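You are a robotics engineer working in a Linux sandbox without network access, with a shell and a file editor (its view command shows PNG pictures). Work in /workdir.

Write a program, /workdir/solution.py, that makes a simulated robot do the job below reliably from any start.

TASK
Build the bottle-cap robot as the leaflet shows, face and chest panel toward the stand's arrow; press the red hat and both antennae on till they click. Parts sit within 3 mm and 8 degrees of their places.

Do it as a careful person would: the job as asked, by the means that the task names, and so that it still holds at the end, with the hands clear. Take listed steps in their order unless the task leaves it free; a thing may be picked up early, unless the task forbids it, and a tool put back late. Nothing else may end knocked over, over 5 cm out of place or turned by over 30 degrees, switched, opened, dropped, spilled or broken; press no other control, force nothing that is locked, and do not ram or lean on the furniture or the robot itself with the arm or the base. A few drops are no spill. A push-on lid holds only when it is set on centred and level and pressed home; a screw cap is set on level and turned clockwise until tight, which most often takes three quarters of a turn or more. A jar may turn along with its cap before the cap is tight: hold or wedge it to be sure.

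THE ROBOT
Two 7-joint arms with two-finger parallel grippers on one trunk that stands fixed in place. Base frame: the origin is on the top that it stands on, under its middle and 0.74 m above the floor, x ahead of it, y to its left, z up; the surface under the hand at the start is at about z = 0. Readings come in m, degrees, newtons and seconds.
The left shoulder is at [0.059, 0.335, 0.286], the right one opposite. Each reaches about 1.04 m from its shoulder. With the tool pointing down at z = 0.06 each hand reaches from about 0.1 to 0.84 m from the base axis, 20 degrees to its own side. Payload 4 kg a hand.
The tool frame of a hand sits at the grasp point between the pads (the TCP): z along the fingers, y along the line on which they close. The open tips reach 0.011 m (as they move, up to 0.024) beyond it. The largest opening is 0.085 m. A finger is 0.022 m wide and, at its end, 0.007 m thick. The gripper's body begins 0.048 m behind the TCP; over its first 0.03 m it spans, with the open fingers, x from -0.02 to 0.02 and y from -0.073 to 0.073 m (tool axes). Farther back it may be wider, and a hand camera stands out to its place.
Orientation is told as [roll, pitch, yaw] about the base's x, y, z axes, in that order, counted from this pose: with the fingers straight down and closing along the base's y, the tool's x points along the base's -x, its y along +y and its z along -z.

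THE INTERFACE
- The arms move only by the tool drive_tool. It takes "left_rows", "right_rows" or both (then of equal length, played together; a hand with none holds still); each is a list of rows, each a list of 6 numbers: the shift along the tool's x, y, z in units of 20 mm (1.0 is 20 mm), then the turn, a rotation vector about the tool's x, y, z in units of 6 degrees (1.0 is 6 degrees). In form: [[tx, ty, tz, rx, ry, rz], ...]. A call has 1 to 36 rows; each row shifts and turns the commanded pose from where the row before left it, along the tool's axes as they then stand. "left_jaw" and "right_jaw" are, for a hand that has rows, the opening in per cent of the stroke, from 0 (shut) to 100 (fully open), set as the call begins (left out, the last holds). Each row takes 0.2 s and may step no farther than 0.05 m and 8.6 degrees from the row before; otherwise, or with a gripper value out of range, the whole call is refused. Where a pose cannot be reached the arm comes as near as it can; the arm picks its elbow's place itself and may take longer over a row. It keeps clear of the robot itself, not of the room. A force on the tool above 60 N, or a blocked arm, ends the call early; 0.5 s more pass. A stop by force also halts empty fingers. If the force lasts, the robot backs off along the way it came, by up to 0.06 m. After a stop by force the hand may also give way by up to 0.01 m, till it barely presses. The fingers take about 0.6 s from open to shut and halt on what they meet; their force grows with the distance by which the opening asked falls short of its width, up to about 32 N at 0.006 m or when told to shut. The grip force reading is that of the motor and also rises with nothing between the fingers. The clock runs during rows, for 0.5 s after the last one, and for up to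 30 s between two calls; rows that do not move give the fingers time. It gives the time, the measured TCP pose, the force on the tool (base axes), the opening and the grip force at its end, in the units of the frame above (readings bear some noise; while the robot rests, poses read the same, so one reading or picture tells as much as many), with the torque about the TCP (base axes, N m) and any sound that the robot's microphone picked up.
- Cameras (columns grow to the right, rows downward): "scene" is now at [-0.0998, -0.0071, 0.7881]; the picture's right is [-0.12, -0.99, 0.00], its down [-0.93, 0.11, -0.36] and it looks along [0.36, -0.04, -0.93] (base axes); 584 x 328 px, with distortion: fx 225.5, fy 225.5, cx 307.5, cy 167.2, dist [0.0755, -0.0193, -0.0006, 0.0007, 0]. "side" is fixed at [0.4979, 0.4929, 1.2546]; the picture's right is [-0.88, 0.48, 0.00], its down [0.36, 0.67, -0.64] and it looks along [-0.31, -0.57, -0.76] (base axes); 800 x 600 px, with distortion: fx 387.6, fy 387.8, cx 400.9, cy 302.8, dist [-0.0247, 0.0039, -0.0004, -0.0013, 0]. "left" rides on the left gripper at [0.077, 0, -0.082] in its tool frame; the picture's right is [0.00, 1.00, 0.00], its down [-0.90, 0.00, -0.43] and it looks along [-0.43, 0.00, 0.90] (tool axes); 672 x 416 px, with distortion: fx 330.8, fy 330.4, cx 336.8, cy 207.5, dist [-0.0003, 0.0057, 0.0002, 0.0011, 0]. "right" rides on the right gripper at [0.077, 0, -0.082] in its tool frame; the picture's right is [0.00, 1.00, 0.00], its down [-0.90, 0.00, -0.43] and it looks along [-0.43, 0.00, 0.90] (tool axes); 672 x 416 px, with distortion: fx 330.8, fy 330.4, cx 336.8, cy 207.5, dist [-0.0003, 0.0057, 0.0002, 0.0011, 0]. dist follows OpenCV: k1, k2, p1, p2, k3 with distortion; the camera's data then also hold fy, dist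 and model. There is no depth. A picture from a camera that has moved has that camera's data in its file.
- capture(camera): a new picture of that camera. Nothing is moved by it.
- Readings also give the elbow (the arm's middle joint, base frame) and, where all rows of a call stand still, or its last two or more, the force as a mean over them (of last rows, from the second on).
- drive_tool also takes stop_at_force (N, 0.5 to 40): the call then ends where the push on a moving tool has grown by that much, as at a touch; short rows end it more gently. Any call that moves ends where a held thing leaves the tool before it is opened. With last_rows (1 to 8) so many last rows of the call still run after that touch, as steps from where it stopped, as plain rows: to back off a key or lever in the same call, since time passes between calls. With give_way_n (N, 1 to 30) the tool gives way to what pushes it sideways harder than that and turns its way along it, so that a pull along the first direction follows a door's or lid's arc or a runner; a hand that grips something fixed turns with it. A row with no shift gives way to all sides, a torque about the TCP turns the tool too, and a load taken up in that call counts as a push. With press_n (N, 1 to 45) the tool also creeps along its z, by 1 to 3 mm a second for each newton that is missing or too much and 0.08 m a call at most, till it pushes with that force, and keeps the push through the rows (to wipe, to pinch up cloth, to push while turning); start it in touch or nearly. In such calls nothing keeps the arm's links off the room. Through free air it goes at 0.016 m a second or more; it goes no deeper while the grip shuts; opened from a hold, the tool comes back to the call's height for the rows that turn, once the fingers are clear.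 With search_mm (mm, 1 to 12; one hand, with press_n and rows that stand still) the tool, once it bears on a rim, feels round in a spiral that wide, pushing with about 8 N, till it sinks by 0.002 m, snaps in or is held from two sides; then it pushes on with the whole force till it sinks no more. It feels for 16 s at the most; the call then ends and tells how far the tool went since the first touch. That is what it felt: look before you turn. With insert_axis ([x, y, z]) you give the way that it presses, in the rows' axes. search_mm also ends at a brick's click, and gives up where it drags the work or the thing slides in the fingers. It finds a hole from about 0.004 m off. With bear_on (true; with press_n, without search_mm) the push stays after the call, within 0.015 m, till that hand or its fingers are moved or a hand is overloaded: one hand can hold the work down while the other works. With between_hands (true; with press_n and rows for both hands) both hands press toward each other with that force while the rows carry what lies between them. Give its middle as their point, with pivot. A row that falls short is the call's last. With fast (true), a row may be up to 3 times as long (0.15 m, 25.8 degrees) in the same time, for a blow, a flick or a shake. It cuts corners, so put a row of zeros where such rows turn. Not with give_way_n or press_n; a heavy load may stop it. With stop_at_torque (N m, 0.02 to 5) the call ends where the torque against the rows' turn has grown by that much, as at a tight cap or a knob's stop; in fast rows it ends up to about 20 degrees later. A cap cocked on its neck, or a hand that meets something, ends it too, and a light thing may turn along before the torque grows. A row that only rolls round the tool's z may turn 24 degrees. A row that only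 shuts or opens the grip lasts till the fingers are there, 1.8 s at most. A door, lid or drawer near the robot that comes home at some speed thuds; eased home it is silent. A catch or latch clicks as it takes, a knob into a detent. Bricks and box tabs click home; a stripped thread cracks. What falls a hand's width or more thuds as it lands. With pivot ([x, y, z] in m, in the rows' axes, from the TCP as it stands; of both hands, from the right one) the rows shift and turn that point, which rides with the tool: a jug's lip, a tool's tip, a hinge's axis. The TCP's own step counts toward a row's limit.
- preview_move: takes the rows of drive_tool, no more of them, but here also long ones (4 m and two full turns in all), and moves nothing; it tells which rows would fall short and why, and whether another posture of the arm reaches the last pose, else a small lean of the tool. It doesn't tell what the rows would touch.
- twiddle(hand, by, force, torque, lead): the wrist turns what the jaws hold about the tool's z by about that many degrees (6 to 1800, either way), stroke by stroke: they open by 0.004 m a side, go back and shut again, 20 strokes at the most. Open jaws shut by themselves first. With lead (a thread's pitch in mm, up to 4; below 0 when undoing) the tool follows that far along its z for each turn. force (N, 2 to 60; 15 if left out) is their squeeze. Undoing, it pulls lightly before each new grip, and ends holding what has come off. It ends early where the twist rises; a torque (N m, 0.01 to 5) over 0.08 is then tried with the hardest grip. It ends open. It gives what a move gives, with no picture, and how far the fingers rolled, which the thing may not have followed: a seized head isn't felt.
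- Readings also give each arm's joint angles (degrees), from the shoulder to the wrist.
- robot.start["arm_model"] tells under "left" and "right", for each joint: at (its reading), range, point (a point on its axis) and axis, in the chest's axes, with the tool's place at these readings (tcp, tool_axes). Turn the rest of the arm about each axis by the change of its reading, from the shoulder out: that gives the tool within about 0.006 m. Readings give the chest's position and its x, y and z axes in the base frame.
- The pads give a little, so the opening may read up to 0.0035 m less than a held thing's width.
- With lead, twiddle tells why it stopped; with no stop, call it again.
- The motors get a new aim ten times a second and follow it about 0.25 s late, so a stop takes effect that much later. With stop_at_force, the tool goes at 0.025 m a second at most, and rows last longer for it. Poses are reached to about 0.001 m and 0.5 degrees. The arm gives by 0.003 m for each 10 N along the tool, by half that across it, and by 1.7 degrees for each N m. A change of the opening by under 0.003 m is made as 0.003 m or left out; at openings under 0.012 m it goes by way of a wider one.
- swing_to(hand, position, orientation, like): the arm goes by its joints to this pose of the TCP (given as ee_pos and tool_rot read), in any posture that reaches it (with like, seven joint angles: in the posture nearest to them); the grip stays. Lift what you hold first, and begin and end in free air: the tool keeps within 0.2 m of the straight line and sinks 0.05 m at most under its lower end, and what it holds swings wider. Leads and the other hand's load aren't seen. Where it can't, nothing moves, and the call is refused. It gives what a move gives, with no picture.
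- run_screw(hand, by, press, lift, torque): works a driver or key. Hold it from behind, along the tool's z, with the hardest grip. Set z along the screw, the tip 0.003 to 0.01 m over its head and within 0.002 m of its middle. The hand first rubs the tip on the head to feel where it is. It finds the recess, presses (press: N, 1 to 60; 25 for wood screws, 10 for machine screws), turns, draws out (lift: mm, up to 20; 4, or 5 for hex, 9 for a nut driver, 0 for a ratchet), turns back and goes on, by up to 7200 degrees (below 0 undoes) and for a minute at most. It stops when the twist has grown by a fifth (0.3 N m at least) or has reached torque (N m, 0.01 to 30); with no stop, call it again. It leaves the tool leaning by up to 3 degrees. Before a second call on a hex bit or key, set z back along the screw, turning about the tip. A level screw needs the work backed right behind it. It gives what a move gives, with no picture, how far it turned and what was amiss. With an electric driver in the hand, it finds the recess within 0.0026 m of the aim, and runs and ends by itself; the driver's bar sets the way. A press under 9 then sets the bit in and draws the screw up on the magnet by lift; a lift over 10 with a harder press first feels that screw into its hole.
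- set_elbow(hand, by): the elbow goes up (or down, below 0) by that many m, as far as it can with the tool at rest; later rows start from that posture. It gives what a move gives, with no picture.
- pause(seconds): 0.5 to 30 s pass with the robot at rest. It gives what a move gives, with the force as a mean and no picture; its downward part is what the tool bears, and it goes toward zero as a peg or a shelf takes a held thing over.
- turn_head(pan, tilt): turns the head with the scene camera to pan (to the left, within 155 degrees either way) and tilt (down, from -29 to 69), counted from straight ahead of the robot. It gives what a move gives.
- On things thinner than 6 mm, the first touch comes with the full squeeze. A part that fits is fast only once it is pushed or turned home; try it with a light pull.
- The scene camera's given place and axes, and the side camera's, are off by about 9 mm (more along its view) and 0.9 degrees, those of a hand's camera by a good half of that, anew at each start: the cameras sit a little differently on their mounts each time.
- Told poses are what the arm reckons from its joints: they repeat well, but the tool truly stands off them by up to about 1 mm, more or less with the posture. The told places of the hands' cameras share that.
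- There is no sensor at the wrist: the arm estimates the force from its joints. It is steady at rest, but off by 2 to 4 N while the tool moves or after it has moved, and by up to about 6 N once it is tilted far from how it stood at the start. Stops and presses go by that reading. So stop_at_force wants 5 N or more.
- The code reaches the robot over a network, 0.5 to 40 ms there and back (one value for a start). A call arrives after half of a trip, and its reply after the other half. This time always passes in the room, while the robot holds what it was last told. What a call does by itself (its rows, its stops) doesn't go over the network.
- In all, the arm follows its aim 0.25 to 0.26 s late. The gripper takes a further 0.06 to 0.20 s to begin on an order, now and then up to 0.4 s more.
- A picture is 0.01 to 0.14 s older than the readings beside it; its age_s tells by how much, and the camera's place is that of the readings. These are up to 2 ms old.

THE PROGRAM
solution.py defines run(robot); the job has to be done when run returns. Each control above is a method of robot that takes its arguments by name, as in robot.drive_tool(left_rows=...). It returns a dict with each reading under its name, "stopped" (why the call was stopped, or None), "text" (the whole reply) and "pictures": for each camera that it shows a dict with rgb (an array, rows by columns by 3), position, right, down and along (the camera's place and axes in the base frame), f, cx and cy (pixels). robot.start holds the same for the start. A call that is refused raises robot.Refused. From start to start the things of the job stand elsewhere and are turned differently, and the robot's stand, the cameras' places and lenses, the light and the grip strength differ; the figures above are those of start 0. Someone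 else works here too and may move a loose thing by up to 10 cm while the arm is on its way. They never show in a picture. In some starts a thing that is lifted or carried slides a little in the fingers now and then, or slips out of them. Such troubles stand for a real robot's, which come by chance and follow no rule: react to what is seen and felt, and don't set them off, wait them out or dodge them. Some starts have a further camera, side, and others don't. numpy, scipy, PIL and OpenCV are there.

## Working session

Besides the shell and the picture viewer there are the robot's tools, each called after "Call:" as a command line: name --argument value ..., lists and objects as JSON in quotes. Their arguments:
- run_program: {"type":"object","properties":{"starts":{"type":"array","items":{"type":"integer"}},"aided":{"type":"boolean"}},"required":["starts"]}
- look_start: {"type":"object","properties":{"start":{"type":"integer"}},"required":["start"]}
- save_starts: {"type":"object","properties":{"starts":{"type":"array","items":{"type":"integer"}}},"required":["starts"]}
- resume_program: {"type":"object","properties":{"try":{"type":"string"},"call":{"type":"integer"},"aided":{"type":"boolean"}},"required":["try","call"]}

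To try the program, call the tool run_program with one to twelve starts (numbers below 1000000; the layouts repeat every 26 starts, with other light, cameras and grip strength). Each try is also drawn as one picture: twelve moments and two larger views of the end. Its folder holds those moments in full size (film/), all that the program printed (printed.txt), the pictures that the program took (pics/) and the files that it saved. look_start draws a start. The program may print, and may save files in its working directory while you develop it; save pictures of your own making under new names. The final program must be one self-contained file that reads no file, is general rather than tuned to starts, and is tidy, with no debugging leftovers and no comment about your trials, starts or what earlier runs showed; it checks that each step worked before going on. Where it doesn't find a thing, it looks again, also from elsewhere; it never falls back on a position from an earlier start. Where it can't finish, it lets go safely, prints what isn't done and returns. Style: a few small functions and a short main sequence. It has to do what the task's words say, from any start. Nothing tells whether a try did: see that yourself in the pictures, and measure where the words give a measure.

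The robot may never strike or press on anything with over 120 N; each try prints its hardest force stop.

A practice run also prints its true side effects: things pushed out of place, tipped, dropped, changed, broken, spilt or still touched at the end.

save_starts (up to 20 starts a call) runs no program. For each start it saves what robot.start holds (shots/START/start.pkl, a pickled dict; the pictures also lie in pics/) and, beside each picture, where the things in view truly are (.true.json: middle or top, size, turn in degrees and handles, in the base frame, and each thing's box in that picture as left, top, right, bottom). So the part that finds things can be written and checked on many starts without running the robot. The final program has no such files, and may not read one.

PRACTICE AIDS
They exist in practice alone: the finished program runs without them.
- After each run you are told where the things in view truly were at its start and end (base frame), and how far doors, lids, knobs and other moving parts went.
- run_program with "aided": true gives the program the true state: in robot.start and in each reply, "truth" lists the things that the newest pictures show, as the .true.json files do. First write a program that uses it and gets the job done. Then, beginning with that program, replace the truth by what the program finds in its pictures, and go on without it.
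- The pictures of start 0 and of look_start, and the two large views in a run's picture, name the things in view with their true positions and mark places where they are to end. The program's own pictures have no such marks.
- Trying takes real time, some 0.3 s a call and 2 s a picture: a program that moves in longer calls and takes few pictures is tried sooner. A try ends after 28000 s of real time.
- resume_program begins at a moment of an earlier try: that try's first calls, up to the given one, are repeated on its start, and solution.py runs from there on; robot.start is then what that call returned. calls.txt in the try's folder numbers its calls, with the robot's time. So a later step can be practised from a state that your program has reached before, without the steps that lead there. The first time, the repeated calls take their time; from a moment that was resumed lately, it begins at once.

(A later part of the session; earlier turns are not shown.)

```bash
cd /workdir && cat src/e_bench.py
```

```text
# ---------------------------------------------------------------- the workplace

WALL = blank(slab(400, 2400, 0, 1500, x=200), pitch=400)
BASE = blank(lathe((62, 0), (62, 340), sides=16))
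POLE = blank(np.vstack([slab(100, 100, 0, 1, x=-30), slab(100, 120, 850, 851, x=-100)]), pitch=20)
RIM = [slab(306, 4, 0, 14, y=y) for y in (-106, 106)] + [slab(4, 216, 0, 14, x=x) for x in (-151, 151)]
RIM_AND_BLOCKS = blank(*RIM, *BLOCKS, pitch=4)
LEAFLET = blank(np.array([[x, y, z] for x in (-360, 260) for y, z in ((128, 0), (224, 275), (380, 275), (380, 0))]), pitch=25)
UP = np.array([0, 0, 1])
SLANTS = [apply(turn('yz', angles), UP) for angles in product((30, 60), range(0, 360, 45))]
# Ways round for a swing: three joint angles of a drawn-in arm, how far the forearm has turned by then,
# and from which to which part of its turn the shoulder keeps to them.
DRAWN_IN = [(10, 95, 70), (-5, 115, 50), (20, 65, 80), (0, 95, 20), (-10, 130, 60)]
VIAS = [(*posture, roll, *part) for part, posture, roll in product([(0.5, 0.5), (0, 0), (1, 1), (0, 1)], DRAWN_IN, (0.5, 0, 1))]
ROAMING = np.array([(-160, -40, 0, 30, -110, -105, -160), (160, 70, 0, 138, 110, 105, 160)])   # joint angles for a search
STRIDE = np.array([2, 2, 3, 2, 4, 4, 8])   # turns of the joints that move the hand about equally far


def way_points(first, last, lift, bend, pitch, roll, *parts):
    """The joint angles on a way round from the first to the last."""
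    turned = [first + (last - first) * (part, 0, 1, 0, roll, 0, 0.5) for part in sorted(set(parts))]
    return [joints * (1, 0, 1, 0, 1, 0, 1) + (0, lift, 0, bend, 0, pitch, 0) for joints in turned]


def shortened(path, free):
    """The rest of a path after its first point, without the points that a free swing can leave out."""
    if len(path) == 1:
        return []
    ahead = next(index for index in range(len(path) - 1, 0, -1) if index == 1 or free(path[0], path[index]))
    return [path[ahead], *shortened(path[ahead:], free)]


def around_tray(pose):
    """The tray's rim and blocks, and the leaflet and the wall behind it."""
    if pose[0, 1] < 0:
        pose = pose @ turn('z', 180)
    pose = shift(*pose[:3, 3]) @ turn('z', np.degrees(np.arctan2(pose[1, 0], pose[0, 0])))
    return [Placed(RIM_AND_BLOCKS, pose), Placed(LEAFLET, pose), Placed(WALL, shift(pose[0, 3] + 375))]


def side_wall(y):
    return Placed(WALL, shift(y=y) @ turn('z', 90))


def apart(a, b):
    return norm(a.middle - b.middle) > 10 and clearance([a], [b], 1) > -3


def bottom(shapes):
    return min(shape.low[2] for shape in shapes)


def persist(action, bench, *details):
    """Tries something again where it goes wrong, the hands drawn back in between."""
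    for _ in range(10):
        try:
            return action(bench, *details)
        except Snag as snag:
            reason = snag
            for arm in bench.arms:
                bench.rise(arm)
    raise Lost(reason)


class Bench:
    """What stands where, and how the arms get about among it and look at it."""

    def __init__(self, robot):
        self.arms = [Arm(robot, 'right'), Arm(robot, 'left')]
        self.loose, self.built, self.scenery = [], [], []
        self.trunk = [Placed(BASE, shift(*arm.shoulder[:2])) for arm in self.arms] + [Placed(POLE, shift())]
        left = self.arms[1]
        self.wall = side_wall(max(450, *[shape.high[1] + 30 for shape in left.bulk(left.joints, 85)]))
        self.ceiling = 280   # what hasn't been seen may reach this high
        self.last_seen, self.failed, self.lifted, self.cap_tray = {}, [], None, None
        self.random = np.random.default_rng(0)

    def things(self, but=None):
        return [thing for thing in self.loose + self.built + self.scenery + self.trunk if thing is not but]

    def other(self, arm):
        return self.arms[arm is self.arms[0]]

    def obstacles(self, arm, but=None, parked=True):
        other = self.other(arm)
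        return [*self.things(but), self.wall, *other.bulk(PARKED if parked else other.joints, 85)]

    def room(self, arm, joints, obstacles):
        """The free space round the arm and what it holds; none where it stands nearly straight up."""
        if (abs(joints[[1, 3, 5]]) < (10, 55, 12)).all():
            return 0
        *shapes, upper_arm = arm.bulk(joints, arm.opening)
        shapes += arm.burden(shapes[0].pose)
        return min(clearance(shapes, obstacles, 16, 0), clearance([upper_arm], [self.wall], 16), bottom(shapes) - self.ceiling + 10)

    def use(self, arm):
        """Parks the other arm, high and out of the way."""
        other = self.other(arm)
        if abs(other.joints - PARKED).max() > 5:
            self.go(other, other.frames(PARKED)[-1])
        return arm

    def least_room(self, arm, path, obstacles, enough):
        """The least room along a path of joint angles; the search ends when it is no more than enough."""
        least = np.inf
        for first, last in zip(path, path[1:]):
            for joints in np.linspace(first, last, 3 + int(max(abs(last - first) / STRIDE))):
                least = min(least, self.room(arm, joints, obstacles))
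                if least <= enough:
                    return least
        return least

    def column(self, arm, tool, obstacles, way=UP):
        """A tool pose and the ones in line above it that the arm is free to rise to, each with its room."""
        column = [(self.room(arm, arm.solve(tool), obstacles), tool)]
        for higher in (shift(*way * lift) @ tool for lift in np.arange(15, 460 - tool[2, 3], 15)):
            room = self.room(arm, arm.solve(higher), obstacles)
            if arm.strain(higher) == np.inf or room < 2 <= column[-1][0] or (way is not UP and room < min(2, column[0][0])):
                break
            column.append((room, higher))
        return column

    def route(self, arm, starts, ends, obstacles):
        """The lowest of the starts and ends between which a swing is clear, and its joint angles."""
        best, lowest = (-np.inf,), min(starts[0][2, 3], ends[0][2, 3])
        for level, via in chain(product(np.arange(0, 460, 25) + lowest, [None]), product((lowest + 50, 200, 300), VIAS)):
            start, end = (next((tool for tool in tools if tool[2, 3] > level - 1), tools[-1]) for tools in (starts, ends))
            path = [arm.joints if start is arm.tool else arm.solve(start), arm.solve(end)]
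            if via is not None:
                path[1:1] = way_points(*path, *via)
                if any(arm.frames(joints)[-1][2, 3] < 200 or abs(joints[0]) > JOINT_LIMITS[0] for joints in path[1:-1]):
                    continue
            least = self.least_room(arm, path, obstacles, best[0])
            if least > best[0]:
                best = least, start, path[1:], end
            if best[0] > (15 if via is None else 8):
                break
        found = best[0] <= 8 and self.roam(arm, starts, ends, obstacles)
        if not found and best[0] < 2:
            raise Barred(f'the {arm.side} arm has no free way')
        return found or best[1:]

    def roam(self, arm, starts, ends, obstacles):
        """A route from two trees of random swings, high above the table, that grow till they meet; or None."""
        def free(first, last):
            return self.least_room(arm, [first, last], obstacles, 9) > 9

        def nearest(tree, joints):
            return min(tree, key=lambda branch: norm((branch[-1] - joints) / STRIDE))
        trees = [[[tool, arm.joints if tool is arm.tool else arm.solve(tool)] for tool in tools] for tools in (starts, ends)]
        trees = [[branch for branch in tree if self.room(arm, branch[-1], obstacles) > 9] for tree in trees]
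        for count, aim in enumerate(self.random.uniform(*ROAMING, (5000 * all(trees), 7))):
            branch = nearest(trees[count % 2], aim)
            new = branch[-1] + (aim - branch[-1]) * min(1, 15 / norm((aim - branch[-1]) / STRIDE))
            *shapes, upper_arm = arm.bulk(new, 85)
            if bottom(shapes) > 130 and clearance(shapes[:2], [upper_arm]) > 10 and free(branch[-1], new):
                trees[count % 2].append([*branch, new])
                mate = nearest(trees[1 - count % 2], new)
                if free(new, mate[-1]):
                    start, *path, end = [*branch, new, *mate[::-1]][::-1 if count % 2 else 1]
                    return start, shortened(path, free), end

    def go(self, arm, goal):
        """Moves the tool to a pose, straight if that is short and clear, else over the top.

        Close to the trunk, the arm keeps clear of it by itself.
        """
        forearm = arm.bulk(arm.joints, 0)[3:4]
        obstacles = [o for o in self.obstacles(arm, parked=False) if o not in self.trunk or clearance(forearm, [o]) > 8]
        way, rotation = goal[:3, 3] - arm.tool[:3, 3], between(arm.tool, goal)
        line = [shift(*way * part) @ arm.tool @ twist([0, 0, 0, *rotation * part]) for part in np.linspace(0, 1, 12)[1:]]
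        tight = (arm.strain(tool) == np.inf or self.room(arm, arm.solve(tool), obstacles) < 4 for tool in line)
        if norm(way) > 180 or norm(rotation) > 12 or any(tight):
            starts, ends = ([tool for _, tool in self.column(arm, pose, obstacles)] for pose in (arm.tool, goal))
            start, path, end = self.route(arm, starts, ends, obstacles)
            if start is not arm.tool:
                arm.push(start, 120)
                _, path, end = self.route(arm, [arm.tool], ends, obstacles)
            for joints in path:
                arm.swing(joints)
            if end is goal:
                return
        arm.glide(goal)

    def rise(self, arm):
        """Goes up till the hand and what it holds are free: straight if it can, else backward or at a slant."""
        obstacles = self.obstacles(arm)
        straight = self.column(arm, arm.tool, obstacles)
        others = (step for way in (-arm.tool[:3, 2], *SLANTS) for step in self.column(arm, arm.tool, obstacles, way))
        tool = next((tool for room, tool in chain(straight, others) if room > 12), straight[-1][1])
        if tool is not arm.tool:
            arm.push(tool, 60)

    def spread(self, arm, opening):
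        """Sets the empty fingers, where they have room for it."""
        arm.opening = max(arm.opening, opening)
        self.rise(arm)
        arm.jaws(opening)

    def shoot(self, arm, tool):
        """A picture from a tool pose, as a list."""
        self.go(arm, tool)
        return [arm.look()]

    def look_from(self, arm, options):
        """A picture from the cheapest of the (cost, tool pose) options that is free, as a list."""
        obstacles, options = self.obstacles(arm), by_cost((cost + arm.strain(tool), tool) for cost, tool in options)
        free = (tool for cost, tool in options if cost < np.inf and self.room(arm, arm.solve(tool), obstacles) > 10)
        for tool in islice(free, 2):
            with suppress(Barred):
                return self.shoot(self.use(arm), tool)
        return []

    def view(self, arm, target, distance, yaw):
        """A picture of a point; at yaw 180 the camera looks toward its own shoulder."""
        bearing = np.degrees(np.arctan2(*(target[:2] - arm.shoulder[:2])[::-1]))
        options = []
        for swivel, lean, way, scale in product((0, -25, 25), (0, 15, 30), range(0, 360, 60), (1, 1.15, 1.4)):
            tool = turn('z', bearing + yaw + swivel) @ turn('ZYZ', (way, lean, -way)) @ DOWN
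            tool[:3, 3] = target - apply(tool @ arm.mount, (0, 0, distance * scale))
            options.append((abs(swivel) / 30 + lean / 20 + 4 * (scale - 1), tool))
        return self.look_from(arm, options)

    def circle(self, arm, target, distance, yaws=(300, 180, 60)):
        return [shot for yaw in yaws for shot in self.view(arm, target, distance, yaw)]

    def nearest(self, point):
        """The arms, the one nearer to a point first."""
        return sorted(self.arms, key=lambda arm: norm(arm.shoulder - point))

    def peek(self, arm, tool, side):
        """A picture past the fingers, from beside a tool pose, of what lies ahead of it."""
        options = [(lift / 40 + abs(back - 50) / 30 + abs(aside - 35) / 25, raised(tool @ shift(-back, side * aside, -25), lift))
                   for lift, back, aside in product((0, 15, 30, 50, 80, 120), (50, 25, 0), (35, 15))]
        return self.look_from(arm, options)

    def peeks(self, arm, tool):
        return self.peek(arm, tool, 1) + self.peek(arm, tool, -1)

    def base(self, step):
        return next(thing for thing in self.built if thing.kind is step.base)

    def seat(self, step):
        return self.base(step).pose @ step.seat

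    def move_built(self, first, pose):
        """Gives a built thing a new pose; those set on after it go along."""
        move = pose @ self.built[first].back
        self.built[first:] = [Thing(thing.kind, move @ thing.pose) for thing in self.built[first:]]

    def locate(self, shots):
        """Follows the stand, the body and the head in pictures; gives the kinds that were seen."""
        seen = []
        for index, before in [(index, thing) for index, thing in enumerate(self.built) if thing.kind in PLAY]:
            kind, carried, others = before.kind, self.built[index].pose, self.things(self.built[index])
            starts = [before.pose] * bool(seen) + [carried @ turn('z', yaw) for yaw in (SWIVELS if kind is HEAD else [0])]
            lengths, pose = best_fit(kind.shape, starts, shots, PLAY[kind], others)
            if confirmed(lengths) and lengths[:, 0].sum() > 30:
                self.move_built(index, pose)
                seen.append(kind)
        return seen

    def follow_tray(self, shots):
        """Brings the tray's pose up to date with pictures; being light, it may have been shoved aside."""
        for span, doubt, needed in ((0, (2, 2, 0.5, 0.01, 0.01, 0.5), 0), (48, (10, 10, 0.5, 0.01, 0.01, 3), 4)):
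            starts = [shift(x, y) @ self.scenery[0].pose for x, y in product(range(-span, span + 1, 12), repeat=2)]
            lengths, pose = best_fit(TRAY.shape, starts, shots, doubt, self.loose + self.built)
            if confirmed(lengths, 2) and evidence(lengths) > needed:
                self.scenery = around_tray(pose)
            if evidence(lengths) > -2:
                return

    def missing(self, kind):
        held = [arm.held for arm in self.arms if arm.held]
        return sum(step.kind is kind for step in STEPS) - sum(thing.kind is kind for thing in self.loose + self.built + held)

    def rests(self, kind):
        """How a part may lie; one that has been lifted may have fallen any way up, and a small one onto what is built."""
        if kind is not self.lifted:
            return kind.rests
        ledges = [thing.pose[2, 3] + LEDGES[thing.kind] for thing in self.built if thing.kind in LEDGES and kind.round]
        return [raised(pose, height) for height in (0, *ledges) for pose in kind.landings()]

    def review(self, shots, wanted=None):
        """Brings the tray and the loose parts up to date with pictures, and looks in them for missing parts."""
        self.follow_tray(shots)
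        found = []
        for thing in list(self.loose):
            shape, others = thing.shape, self.things(thing)
            pose = fit(shape, thing.pose, shots, doubt_at_rest(thing.pose), others, (12, 8, 5, 3, 2))
            lengths = support(shape, pose, shots, others)
            in_view = sum(shot.shows(thing.skin[thing.skin[:, 2] > thing.middle[2]], others).mean() > 0.7 for shot in shots)
            if in_view > 1 or (in_view and not confirmed(lengths)) or (thing.kind is wanted and confirmed(lengths, 2)):
                self.loose.remove(thing)
                self.last_seen[thing.kind] = thing.middle
                if confirmed(lengths, 2):
                    found.append((evidence(lengths), Thing(thing.kind, pose)))
        if wanted:
            found += detect(wanted, shots, [t for t in self.things() if t.shape is not wanted.shape], rests=self.rests(wanted))
        self.admit(found, shots)
        for kind in PARTS:
            if self.missing(kind):
                self.admit(detect(kind, shots, self.things(), rests=self.rests(kind)), shots)

    def admit(self, found, shots):
        """Takes in things by the weight of their evidence, unless their place or number is taken."""
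        for _, thing in sorted(found, key=lambda pair: -pair[0]):
            outside = all(fixed.distance([thing.middle], 1) > 0 for fixed in self.scenery)
            if self.missing(thing.kind) and outside and all(apart(thing, other) for other in self.loose + self.built):
                self.loose.append(face_first(thing, shots, self.things()))

    def sweep(self, near):
        """Pairs of pictures of ever farther places, starting near a point."""
        places = [near, *[np.array([x, y, 10]) for x in (-20, 110, 260, 410) for y in range(-620, 500, 160)]]
        for place in sorted(places, key=lambda place: norm(place - near)):
            for arm in self.nearest(place):
                shots = [] if self.other(arm).held else self.circle(arm, place, 330, (220, 140, 60))
                if len(shots) > 1:
                    yield shots
                    break

    def find(self, kind):
        """The loose parts of a kind; those that have gone from sight are searched for."""
        sweep = self.sweep(self.last_seen.get(kind, self.scenery[0].middle))
        while self.missing(kind):
            shots = next(sweep, None)
            if not shots:
                raise Lost(f'the {kind.name} is not to be seen')
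            self.review(shots)
        return [thing for thing in self.loose if thing.kind is kind]

    def sight(self, kind, shots):
        """The best sighting of the stand or the tray in any one picture."""
        for shots in chain([shots], self.sweep(np.array([300, -200, 10]))):
            found = [pair for shot in shots for pair in detect(kind, [shot], times=1)]
            if found:
                return max(found, key=lambda pair: pair[0])[1]
        raise Lost(f'the {kind.name} is not to be seen')

    def relocate(self, arm):
        """Looks at all that is built from all round and gives the kinds seen; a stand that has gone is searched for."""
        for _ in range(2):
            stand, top = self.built[0].pose, max(thing.high[2] for thing in self.built)
            shots = self.circle(arm, apply(stand, (0, 0, top)), 250)
            seen = self.locate(shots)
            if STAND in seen:
                break
            found = self.sight(STAND, shots).pose
            self.move_built(0, raised(found, stand[2, 3] - found[2, 3]))
        return seen

    def study_stand(self, arm):
        """Looks at the stand from all round, and calibrates the arm's camera on it; gives the pictures."""
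        shots, told = self.circle(arm, apply(self.built[0].pose, (0, 0, 20)), 270, (320, 250, 180, 110, 40)), arm.mount
        sightings = {shot: found[0][1].pose for shot in shots for found in [detect(STAND, [shot], times=1)] if found}
        if len(sightings) > 2:
            stand = calibrate(arm, list(sightings.items()))
            if confirmed(support(STAND.shape, stand, list(sightings)), len(sightings)):
                self.built = [Thing(STAND, stand)]
                return shots
        arm.mount = told
        self.built = [self.sight(STAND, shots[-1:])]
        raise Snag('the views of the stand do not agree')

    def survey(self):
        """Looks over the table with both hands, for the stand, the tray and all the parts."""
        for arm in self.arms:
            arm.push(raised(arm.tool, max(0, self.ceiling + 30 - arm.tool[2, 3])), 120)
        shots = []
        for arm, bearings in zip(self.arms[::-1], ((0, -30, -60), (60, 30, 0, -35, -70))):
            for bearing in bearings:
                shots += self.view(arm, apply(shift(*arm.shoulder[:2]) @ turn('z', bearing), (270, 0, 0)), 420, 180)
        self.built = [self.sight(STAND, shots)]
        self.scenery = around_tray(self.sight(TRAY, shots).pose)
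        self.ceiling = 140
        for arm in self.arms:
            shots += persist(Bench.study_stand, self, arm)
        tray = self.sight(TRAY, shots).pose
        self.scenery = around_tray(fit(TRAY.shape, tray, shots, doubt_at_rest(tray)))
        self.review(shots)
        self.wall = side_wall(max([450] + [thing.middle[1] + 190 for thing in self.loose]))
        for kind in PARTS:
            self.find(kind)
        self.cap_tray = np.mean([thing.middle[:2] for thing in self.loose if thing.kind in CAPS], axis=0)
        self.ceiling = 14
```

```bash
cd /workdir && cat src/a_geometry.py src/b_parts.py
```

```text
"""Builds the bottle-cap robot on its stand, in the order of the leaflet.

Things are found by fitting their outlines to the pictures of the hand cameras. Each part is
measured in the fingers, together with its seat, just before it goes on, and looked at afterwards.
Lengths are in mm and angles in degrees; a pose is a 4 x 4 matrix in the base frame.
"""
import copy
import re
import warnings
from collections import namedtuple
from contextlib import suppress
from dataclasses import dataclass
from functools import lru_cache
from itertools import chain, islice, product

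import cv2
import numpy as np
from numpy.linalg import inv, norm
from scipy.spatial import ConvexHull
from scipy.spatial.transform import Rotation

warnings.filterwarnings('ignore', 'Gimbal lock')   # the angles still give the right pose


class Snag(Exception):
    """An attempt went wrong; the step may be tried again."""


class Barred(Snag):
    """The arm cannot get to a pose."""


class Slip(Snag):
    """A part has left the fingers."""


class Lost(Exception):
    """The job cannot go on."""


# ---------------------------------------------------------------- geometry

def shift(x=0, y=0, z=0):
    pose = np.eye(4)
    pose[:3, 3] = x, y, z
    return pose


def turn(axes, angles):
    pose = np.eye(4)
    pose[:3, :3] = Rotation.from_euler(axes, angles, degrees=True).as_matrix()
    return pose


def twist(change):
    """The pose for a small shift and a rotation vector, six numbers in all."""
    pose = shift(*change[:3])
    pose[:3, :3] = cv2.Rodrigues(np.radians(change[3:]))[0]
    return pose


def apply(pose, points):
    return np.asarray(points) @ pose[:3, :3].T + pose[:3, 3]


def raised(pose, height):
    return shift(z=height) @ pose


def between(a, b):
    """The rotation vector that turns pose a into pose b, in a's axes."""
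    return Rotation.from_matrix(a[:3, :3].T @ b[:3, :3]).as_rotvec(degrees=True)


def unit(vectors):
    return vectors / np.maximum(norm(vectors, axis=-1, keepdims=True), 1e-12)


def ramp(value, zero, one):
    return np.clip((value - zero) / (one - zero), 0, 1)


def lathe(*profile, x=0, y=0, sides=24):
    """Corners of a round solid from (radius, height) pairs."""
    angles = np.arange(sides) * 2 * np.pi / sides
    ring = np.c_[np.cos(angles), np.sin(angles)] * 2 / (1 + np.cos(np.pi / sides))
    return np.vstack([np.c_[ring * radius + (x, y), np.full(sides, z)] for radius, z in profile])


def slab(width, depth, bottom, top, corner=0, x=0, y=0):
    """Corners of a box whose upright edges may be rounded."""
    arc = np.radians(np.linspace(0, 90, 7))
    quarter = np.c_[width / 2 - corner + corner * np.cos(arc), depth / 2 - corner + corner * np.sin(arc)]
    return np.array([[x + a * u, y + b * v, z] for (u, v), a, b, z in product(quarter, (1, -1), (1, -1), (bottom, top))])


def mark(outline, z):
    """A flat mark or hole, seen only from above."""
    outline = np.asarray(outline, float)[:, :2]
    return np.vstack([np.c_[outline, np.full(len(outline), z + 0.02)], [*outline.mean(0), z + 0.1]])


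def disc(radius, z, x=0, y=0):
    return mark(lathe((radius, 0), x=x, y=y, sides=16), z)


def ball(radius, z):
    return lathe(*[(radius * np.sin(a), z + radius * np.cos(a)) for a in np.linspace(0.15, np.pi - 0.15, 8)], sides=16)


def dowel(bottom, top, x=0):
    return lathe((3, bottom), (3, top - 3), (1.8, top - 0.4), x=x, sides=12)


def edge_samples(hull, pitch):
    """Rows of point, direction, the normals of both faces and length, along a hull's edges."""
    normals = hull.equations[:, :3]
    for face, (triangle, neighbours) in enumerate(zip(hull.simplices, hull.neighbors)):
        for corner, other in enumerate(neighbours):
            if other > face and normals[face] @ normals[other] < 1 - 1e-7:
                a, b = hull.points[np.delete(triangle, corner)]
                count = max(1, round(norm(b - a) / pitch))
                for part in (np.arange(count) + 0.5) / count:
                    yield [*(a + part * (b - a)), *unit(b - a), *normals[face], *normals[other], norm(b - a) / count]


class Shape:
    """A rigid form made of (colour, corners) convex solids; those of colour None aren't looked for."""

    def __init__(self, *solids, pitch=2.5):
        hulls = [ConvexHull(corners) for _, corners in solids]
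        boxes = [np.c_[np.r_[np.eye(3), -np.eye(3)], np.r_[-hull.max_bound, hull.min_bound]] for hull in hulls]
        planes = [np.unique(np.r_[hull.equations, box].round(6), axis=0) for hull, box in zip(hulls, boxes)]
        self.planes = np.vstack(planes)
        self.first_plane = np.cumsum([0] + [len(p) for p in planes[:-1]])
        edges = [np.array(list(edge_samples(hull, pitch))) for hull in hulls]
        counts = [len(e) for e in edges]
        self.points, self.along, self.face_a, self.face_b, self.length = np.split(np.vstack(edges), [3, 6, 9, 12], axis=1)
        self.colour = np.repeat([colour or '' for colour, _ in solids], counts)
        self.corners = np.vstack([hull.points[hull.vertices] for hull in hulls])
        skin = np.vstack([self.corners, self.points])
        self.skin = skin[np.unique(np.round(skin / 2), axis=0, return_index=True)[1]]
        self.low, self.high = self.corners.min(0), self.corners.max(0)
        self.middle, self.radius = (self.low + self.high) / 2, norm(self.high - self.low) / 2

    def hides(self, eye, points, grow):
        """Which of the points the shape, grown by so much, hides from the eye."""
        rate = (points - eye) @ self.planes[:, :3].T + 1e-12
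        crossing = (grow - self.planes[:, :3] @ eye - self.planes[:, 3]) / rate
        enter = np.maximum.reduceat(np.where(rate < 0, crossing, 0), self.first_plane, axis=1)
        leave = np.minimum.reduceat(np.where(rate > 0, crossing, 1), self.first_plane, axis=1)
        return (np.minimum(leave, 1) - np.maximum(enter, 0) > 0.004).any(1)

    def outline(self, eye):
        """The edge samples that the eye sees, and which of them lie on a silhouette."""
        a, b = (((eye - self.points) * face).sum(1) > 0 for face in (self.face_a, self.face_b))
        sharp = (self.face_a * self.face_b).sum(1) < 0.5
        seen = np.flatnonzero(((a != b) | (a & sharp)) & (self.colour != ''))
        seen = seen[~self.hides(eye, self.points[seen], -0.03)]
        return seen, (a != b)[seen]


class Placed:
    """A shape at a pose."""

    def __init__(self, shape, pose):
        self.shape, self.pose, self.back = shape, pose, inv(pose)
        self.middle, self.skin = apply(pose, shape.middle), apply(pose, shape.skin)
        corners = apply(pose, shape.corners)
        self.low, self.high = corners.min(0), corners.max(0)

    def distance(self, points, far):
        """The least distance of points from the shape (below 0 inside it), but at most far."""
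        shape, points = self.shape, apply(self.back, points)
        points = points[(abs(points - shape.middle) < shape.high - shape.middle + far).all(1)]
        over = points @ shape.planes[:, :3].T + shape.planes[:, 3]
        return np.maximum.reduceat(over, shape.first_plane, axis=1).min(initial=far)


def clearance(shapes, obstacles, far=20, touch=-np.inf):
    """The least distance between two lists of placed shapes, but at most far; the search ends at touch."""
    low, high = np.array([o.low for o in obstacles]), np.array([o.high for o in obstacles])
    for shape in shapes:
        for near in np.flatnonzero(((low < shape.high + far) & (high > shape.low - far)).all(1)):
            other = obstacles[near]
            far = min(far, other.distance(shape.skin, max(far, 0)), shape.distance(other.skin, max(far, 0)))
            if far <= touch:
                return far
    return far


# ---------------------------------------------------------------- the hand and the kit

def blank(*solids, pitch=8):
    """A shape that only has to be kept clear of."""
    return Shape(*[(None, corners) for corners in solids], pitch=pitch)


def fingertip(opening):
    """How far the tips reach beyond the tool point."""
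    return np.sqrt(54 ** 2 - (opening - 13) ** 2 / 4) - 29.8


@lru_cache(maxsize=None)
def fingers(opening):
    pad, tip = opening / 2, fingertip(opening)
    finger = [(pad, tip), (pad + 7, tip), (pad + 13, tip - 11), (pad + 15, tip - 40), (pad, tip - 40)]
    links = [(pad + 2, tip - 42), (pad + 20, tip - 38), (pad + 34, tip - 48),
             (50 + pad / 2, -58), (50 + pad / 2, -85), (8, -48), (8, -85)]
    solids = [np.array([[x, side * y, z] for x in (-half, half) for y, z in profile])
              for half, profile in ((11, finger), (19, links)) for side in (1, -1)]
    return blank(*solids, pitch=6)


PALM = blank(slab(40, 70, -85, -48), slab(24, 40, -125, -75, x=-44), slab(39, 46, -118, -72, x=81), slab(50, 96, -175, -118, x=58))
WRIST = blank(lathe((38, -78), (48, -160), (48, -360), sides=12), pitch=16)
SIGHT = (-0.6, 0, 0.8)   # from the camera to the fingertips
Grip = namedtuple('Grip', 'pose width cost')   # the tool's pose in the part's frame


def poor_view(tool):
    """A cost for the camera's not looking down on what is in the fingers."""
    return ramp(tool[2, :3] @ SIGHT, -0.8, 0)


def grips(width, angle, tip_x, tip_z, cost):
    """The grips, camera to either side, with the tool tilted by angle from the part's downward axis."""
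    tools = [shift(tip_x, 0, tip_z) @ turn('xzy', (180, camera, -angle)) @ shift(z=-fingertip(width)) for camera in (0, 180)]
    return [Grip(tool, width, cost + poor_view(tool)) for tool in tools]


def side_on(found):
    """Favours the grips in which the camera sees the far end of a long part."""
    return [grip._replace(cost=grip.cost + 4 * ramp(-grip.pose[2, :3] @ SIGHT, 0.81, 0.95)) for grip in found]


def top_grips(width, lowest, cost=0):
    """Grips from above, the fingers' lowest corner at the given height."""
    return [grip for angle in (0, 15, 25, 35)
            for grip in grips(width, angle, min(angle, 5), lowest + 11 * np.sin(np.radians(angle)), cost + angle / 20)]


def both_ways(found):
    return found + [grip._replace(pose=turn('z', 180) @ grip.pose) for grip in found]


def side_grips(width, height, bite, angles=(45, 60, 75, 90, 105, 120, 135), cost=0):
    """Grips for a lying part: a corner of the pads goes bite past its axis, the contact centred at height."""
    found = []
    for angle in angles:
        slope = np.radians(min(angle, 180 - angle))
        corner = (min(bite * np.tan(slope), 22 * np.sin(slope)) - bite / np.tan(slope)) / 2
        along = (corner - 11 * np.sin(slope)) * (1 if angle <= 90 else -1)
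        found += grips(width, angle, bite - 11 * np.cos(slope), height + along, cost + abs(angle - 45) / 60)
    return found


def end_grips(length):
    """Grips that take a lying part by its two ends, in the middle of the pads or near a corner."""
    across = shift(z=length / 2) @ turn('x', 90)
    return [g._replace(pose=across @ g.pose) for aside in (0, -8, 8) for g in grips(length, 90, 3, aside, 1 + abs(aside) / 16)]


def ball_grips(width, height, angles):
    """Grips for a lying part by a ball on its axis, which comes near the pads' lowest corner."""
    found = []
    for angle in angles:
        sin, cos = np.sin(np.radians(angle)), np.cos(np.radians(angle))
        aside = -7.3 * np.sign(90 - angle) if angle != 90 else 6
        depth = (4.8 - (11 - abs(aside)) * abs(cos)) / sin
        found += grips(width, angle, aside * cos + depth * sin, height + aside * sin - depth * cos, 2.5)
    return found


def tipping_grips(width, height, spin):
    """Slanting grips about the middle of a box, to turn it upright."""
    found = [grip for slope in np.radians((45, 60, 75, 90, 135))
             for grip in grips(width, np.degrees(slope), 8 * np.sin(slope), height - 8 * np.cos(slope), 0)]
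    return both_ways([grip._replace(pose=turn('z', spin) @ grip.pose) for grip in found])


POKES = [grip._replace(pose=turn('x', lean) @ shift(y=7 * np.sign(lean)) @ grip.pose, cost=abs(lean) / 10)
         for lean in (0, 20, -20) for grip in grips(0, 0, 0, 0, 0)]   # the shut fingertips, down on a point


@dataclass(eq=False)
class Kind:
    name: str
    shape: Shape
    seeds: list = ()    # (colour, middle, least and greatest area) of patches that give it away
    rests: list = ()    # the poses in which it may lie on the table, the steadiest first
    grips: list = ()
    rescues: list = ()  # further grips, good enough to get it out of a tight spot
    falls: list = ()    # further ways up in which it may land
    round: bool = False
    steady: int = 1     # in how many of the rests it may be put down

    def landings(self):
        """The poses that it may be in after a fall, flat or leaning on something."""
        leans = [turn('xy', angles) for angles in ((0, 0), (15, 0), (-15, 0), (0, 15), (0, -15))]
        poses = [lean @ pose for pose in [*self.rests, *self.falls] for lean in leans]
        return [raised(pose, -Placed(self.shape, pose).low[2]) for pose in poses] if self.rests[0][2, 2] > 0.9 else self.rests


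class Thing(Placed):
    def __init__(self, kind, pose):
        super().__init__(kind.shape, pose)
        self.kind = kind


def lying(tilt, height):
    return shift(z=height) @ turn('y', tilt)


def cap(name, colour, radius, height, lowest):
    shape = Shape((colour, lathe((radius - 0.8, 0), (radius, 1), (radius, height - 1.3), (radius - 1, height - 0.2))),
                  ('hole', disc(3.75, height - 0.2)))
    return Kind(name, shape, [(colour, (0, 0, height / 2), radius ** 2, 8 * radius ** 2)], [shift(), lying(90, radius)],
                top_grips(2 * radius, lowest) + side_grips(2 * radius, height / 2, 9, cost=1), end_grips(height),
                round=True, steady=2)


def facing(corners):
    """A mark put on the front (-y) of a part."""
    return apply(turn('x', 90), corners)


STAND = Kind(
    'stand', Shape((None, slab(124, 80, 0, 15.6, 21.5)), ('green', slab(119.2, 74.9, 16.1, 16.2, 19.5)),
                   ('wood', dowel(16.2, 102, -22.1)), ('wood', dowel(16.2, 102, 22.1)),
                   ('white', mark([(-4.1, -12), (4.1, -12), (4.1, -22.1), (-4.1, -22.1)], 16.2)),
                   ('white', mark([(-11.4, -22.1), (11.4, -22.1), (0, -35.5)], 16.2))),
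    seeds=[('green', (0, 0, 16), 2500, 11000)],
    rests=[shift()])
TRAY_FLOOR = 4
BLOCKS = [slab(side, side, TRAY_FLOOR, top, x=x, y=-55)
          for x, side, top in ((-115, 23.3, 28), (-55, 23.3, 28), (0, 15.7, 15.7), (50.5, 15.7, 15.7))]
TRAY = Kind(
    'tray', Shape(('wood', slab(306, 216, 13.4, 13.5, 12)), *[('wood', block) for block in BLOCKS], pitch=4),
    seeds=[('wood', (0, 0, 4), 20000, 80000)],
    rests=[shift()])
WIDE_CAP = cap('wide cap', 'black', 19, 14, 4)
BLUE_LEG = cap('blue leg piece', 'blue', 15, 24, 9)
ORANGE_LEG = cap('orange leg piece', 'orange', 15, 24, 9)
NECK = cap('neck cap', 'purple', 15, 12, 2.5)
BODY = Kind(
    'body', Shape(('yellow', np.vstack([slab(70, 36.2, 0, 60, 1.5), slab(75, 41.2, 2.5, 57.5, 4)])),
                  ('wood', slab(132.2, 21.8, 60, 65)), ('wood', dowel(65, 127)),
                  ('hole', disc(6.9, 65, -53.2)), ('hole', disc(6.9, 65, 53.2)),
                  ('black', facing(mark(slab(59, 44.2, 0, 1, 4, y=28.4), 20.6)))),
    seeds=[('yellow', (0, 0, 35), 700, 7000)],
    rests=[shift()],
    grips=both_ways(grips(42, 0, 26, 45, 0.5) + grips(42, 15, -14, 45, 0.3) + grips(42, 30, -14, 45, 1.5)),
    rescues=tipping_grips(75, 25, 90),
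    falls=[turn('x', 90), turn('x', -90)])
HEAD = Kind(
    'head', Shape(('white', slab(60.2, 42, 0, 40)), ('spot', disc(4, 0) * (1, 1, -1)),
                  ('spot', disc(3.75, 40)), ('spot', disc(2.75, 40, -22.1)), ('spot', disc(2.75, 40, 22.1))),
    seeds=[('white', (0, 0, 30), 1500, 6000), ('spot', (0, 0, 40), 24, 75), ('blue', (13.5, -21, 21), 60, 220)],
    rests=[shift()],
    grips=both_ways(top_grips(42, 19)),
    rescues=tipping_grips(42, 20, 0) + tipping_grips(60, 20, 90),
    falls=[turn('x', -90), turn('y', 90), turn('x', 180)])
HAT = Kind(
    'hat', Shape(('red', lathe((11, 0), (8.1, 16.2), (6.9, 17.7)))),
    seeds=[('red', (0, 0, 8), 150, 800)],
    rests=[shift(), lying(100, 10.8)],
    grips=[*top_grips(20.5, 2.5), *grips(20.5, 0, 6, 2.5, 0.5), *top_grips(19, 7, cost=1),
           *side_grips(20.5, 12, 6, (75, 90), cost=1), *side_grips(18.5, 16.5, 6, (45, 60), cost=1.5)],
    rescues=top_grips(18, 11.5, cost=1) + side_grips(20, 8, 6, cost=1) + side_grips(20, 8, 2.5, cost=1) + end_grips(17.7),
    round=True,
    steady=2)
ARM = Kind(
    'arm', Shape(('red', lathe((2.6, 0), (3.6, 1), (5.5, 7.7), (6.05, 15.4))), ('white', lathe((6.05, 15.4), (6.05, 50.2))),
                 ('red', lathe((13.8, 50.2), (13.3, 62)))),
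    seeds=[('red', (0, 0, 56), 200, 1200)],
    rests=[lying(79.5, 4), lying(105, 29), shift()],
    grips=side_on(top_grips(28, 52) + side_grips(28, 56, 8, (30, 45, 60, 75, 90, 105, 120, 135))),
    rescues=[*side_grips(28, 56, 3), *side_grips(28, 65, 3, (90,)), *side_grips(28, 47, 3, (90,)), *end_grips(62),
             *[grip for height in (18, 28, 37) for grip in side_grips(12, height, 3, cost=1)]],
    round=True)
KNOB = (0, 0, 35.8)   # the middle of an antenna's ball
ANTENNA = Kind(
    'antenna', Shape(('wood', lathe((1.3, 0), (2.1, 1.5), (2.1, 8.5), sides=12)),
                     ('green', lathe((5.8, 8.5), (5.8, 24.6), (2.9, 30.7))), ('red', ball(5.85, KNOB[2]))),
    seeds=[('green', (0, 0, 18), 60, 450)],
    rests=[lying(90, 5.8), lying(112, 14), lying(68, 0)],
    grips=side_on(side_grips(11.6, 21.5, 4.8, (45,)) + side_grips(11.6, 19, 4.8, cost=0.5) + ball_grips(11.6, KNOB[2], (45, 60))),
    rescues=[*end_grips(41.6), *side_grips(11.6, 12, 4, cost=1), *side_grips(11.6, 19, 4, cost=1),
             *ball_grips(11.6, KNOB[2], (75, 90, 105, 120))],
    round=True)
# How far the things that others are set on may turn out to have moved, along and about the three axes.
PLAY = {STAND: (5, 5, 1, 0.01, 0.01, 5), BODY: (2, 2, 0.5, 0.2, 0.2, 2), HEAD: (2, 2, 0.5, 0.2, 0.2, 10)}
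LEDGES = {STAND: 16, BODY: 65, HEAD: 40}   # the heights of their flat tops
SWIVELS = range(-75, 91, 15)   # the head is free on its dowel
FRONT = np.array([[[x, -21, z] for x in range(-24, 25, 3)] for z in range(12, 31, 3)], float)   # on the face, or the chest panel
CAPS = [WIDE_CAP, BLUE_LEG, ORANGE_LEG, NECK]
PARTS = [BODY, HEAD, ARM, *CAPS, HAT, ANTENNA]

# A part's seat is given in the frame of its base. It slides down to there from the height entry above it
# and is let go at one of the heights drops.
Step = namedtuple('Step', 'kind base seat entry drops clicks')
DOWELS, ARM_HOLES = (-22.1, 22.1), (-53.2, 53.2)
STEPS = [
    *[Step(WIDE_CAP, STAND, shift(x, 0, 18), 84, (0.5, 6, 12, 16, 22), False) for x in DOWELS],
    *[Step(BLUE_LEG, STAND, shift(x, 0, 32), 70, (0.5, 6, 14), False) for x in DOWELS],
    *[Step(ORANGE_LEG, STAND, shift(x, 0, 56), 46, (0.5, 6, 14), False) for x in DOWELS],
    Step(BODY, STAND, shift(z=80), 22, (0,), False),
    *[Step(ARM, BODY, shift(x, 0, 14.8), 50.2, (0.5, 4, 9, 15, 22), False) for x in ARM_HOLES],
    Step(NECK, BODY, shift(z=65), 62, (0.5, 4, 10), False),
    Step(HEAD, BODY, shift(z=77), 50, (0,), False),
    Step(HAT, HEAD, shift(z=40), 10, (1.5, 3), True),
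    *[Step(ANTENNA, HEAD, shift(x, 0, 31.5), 8.5, (1.5, 3, 4.5), True) for x in DOWELS],
]
```

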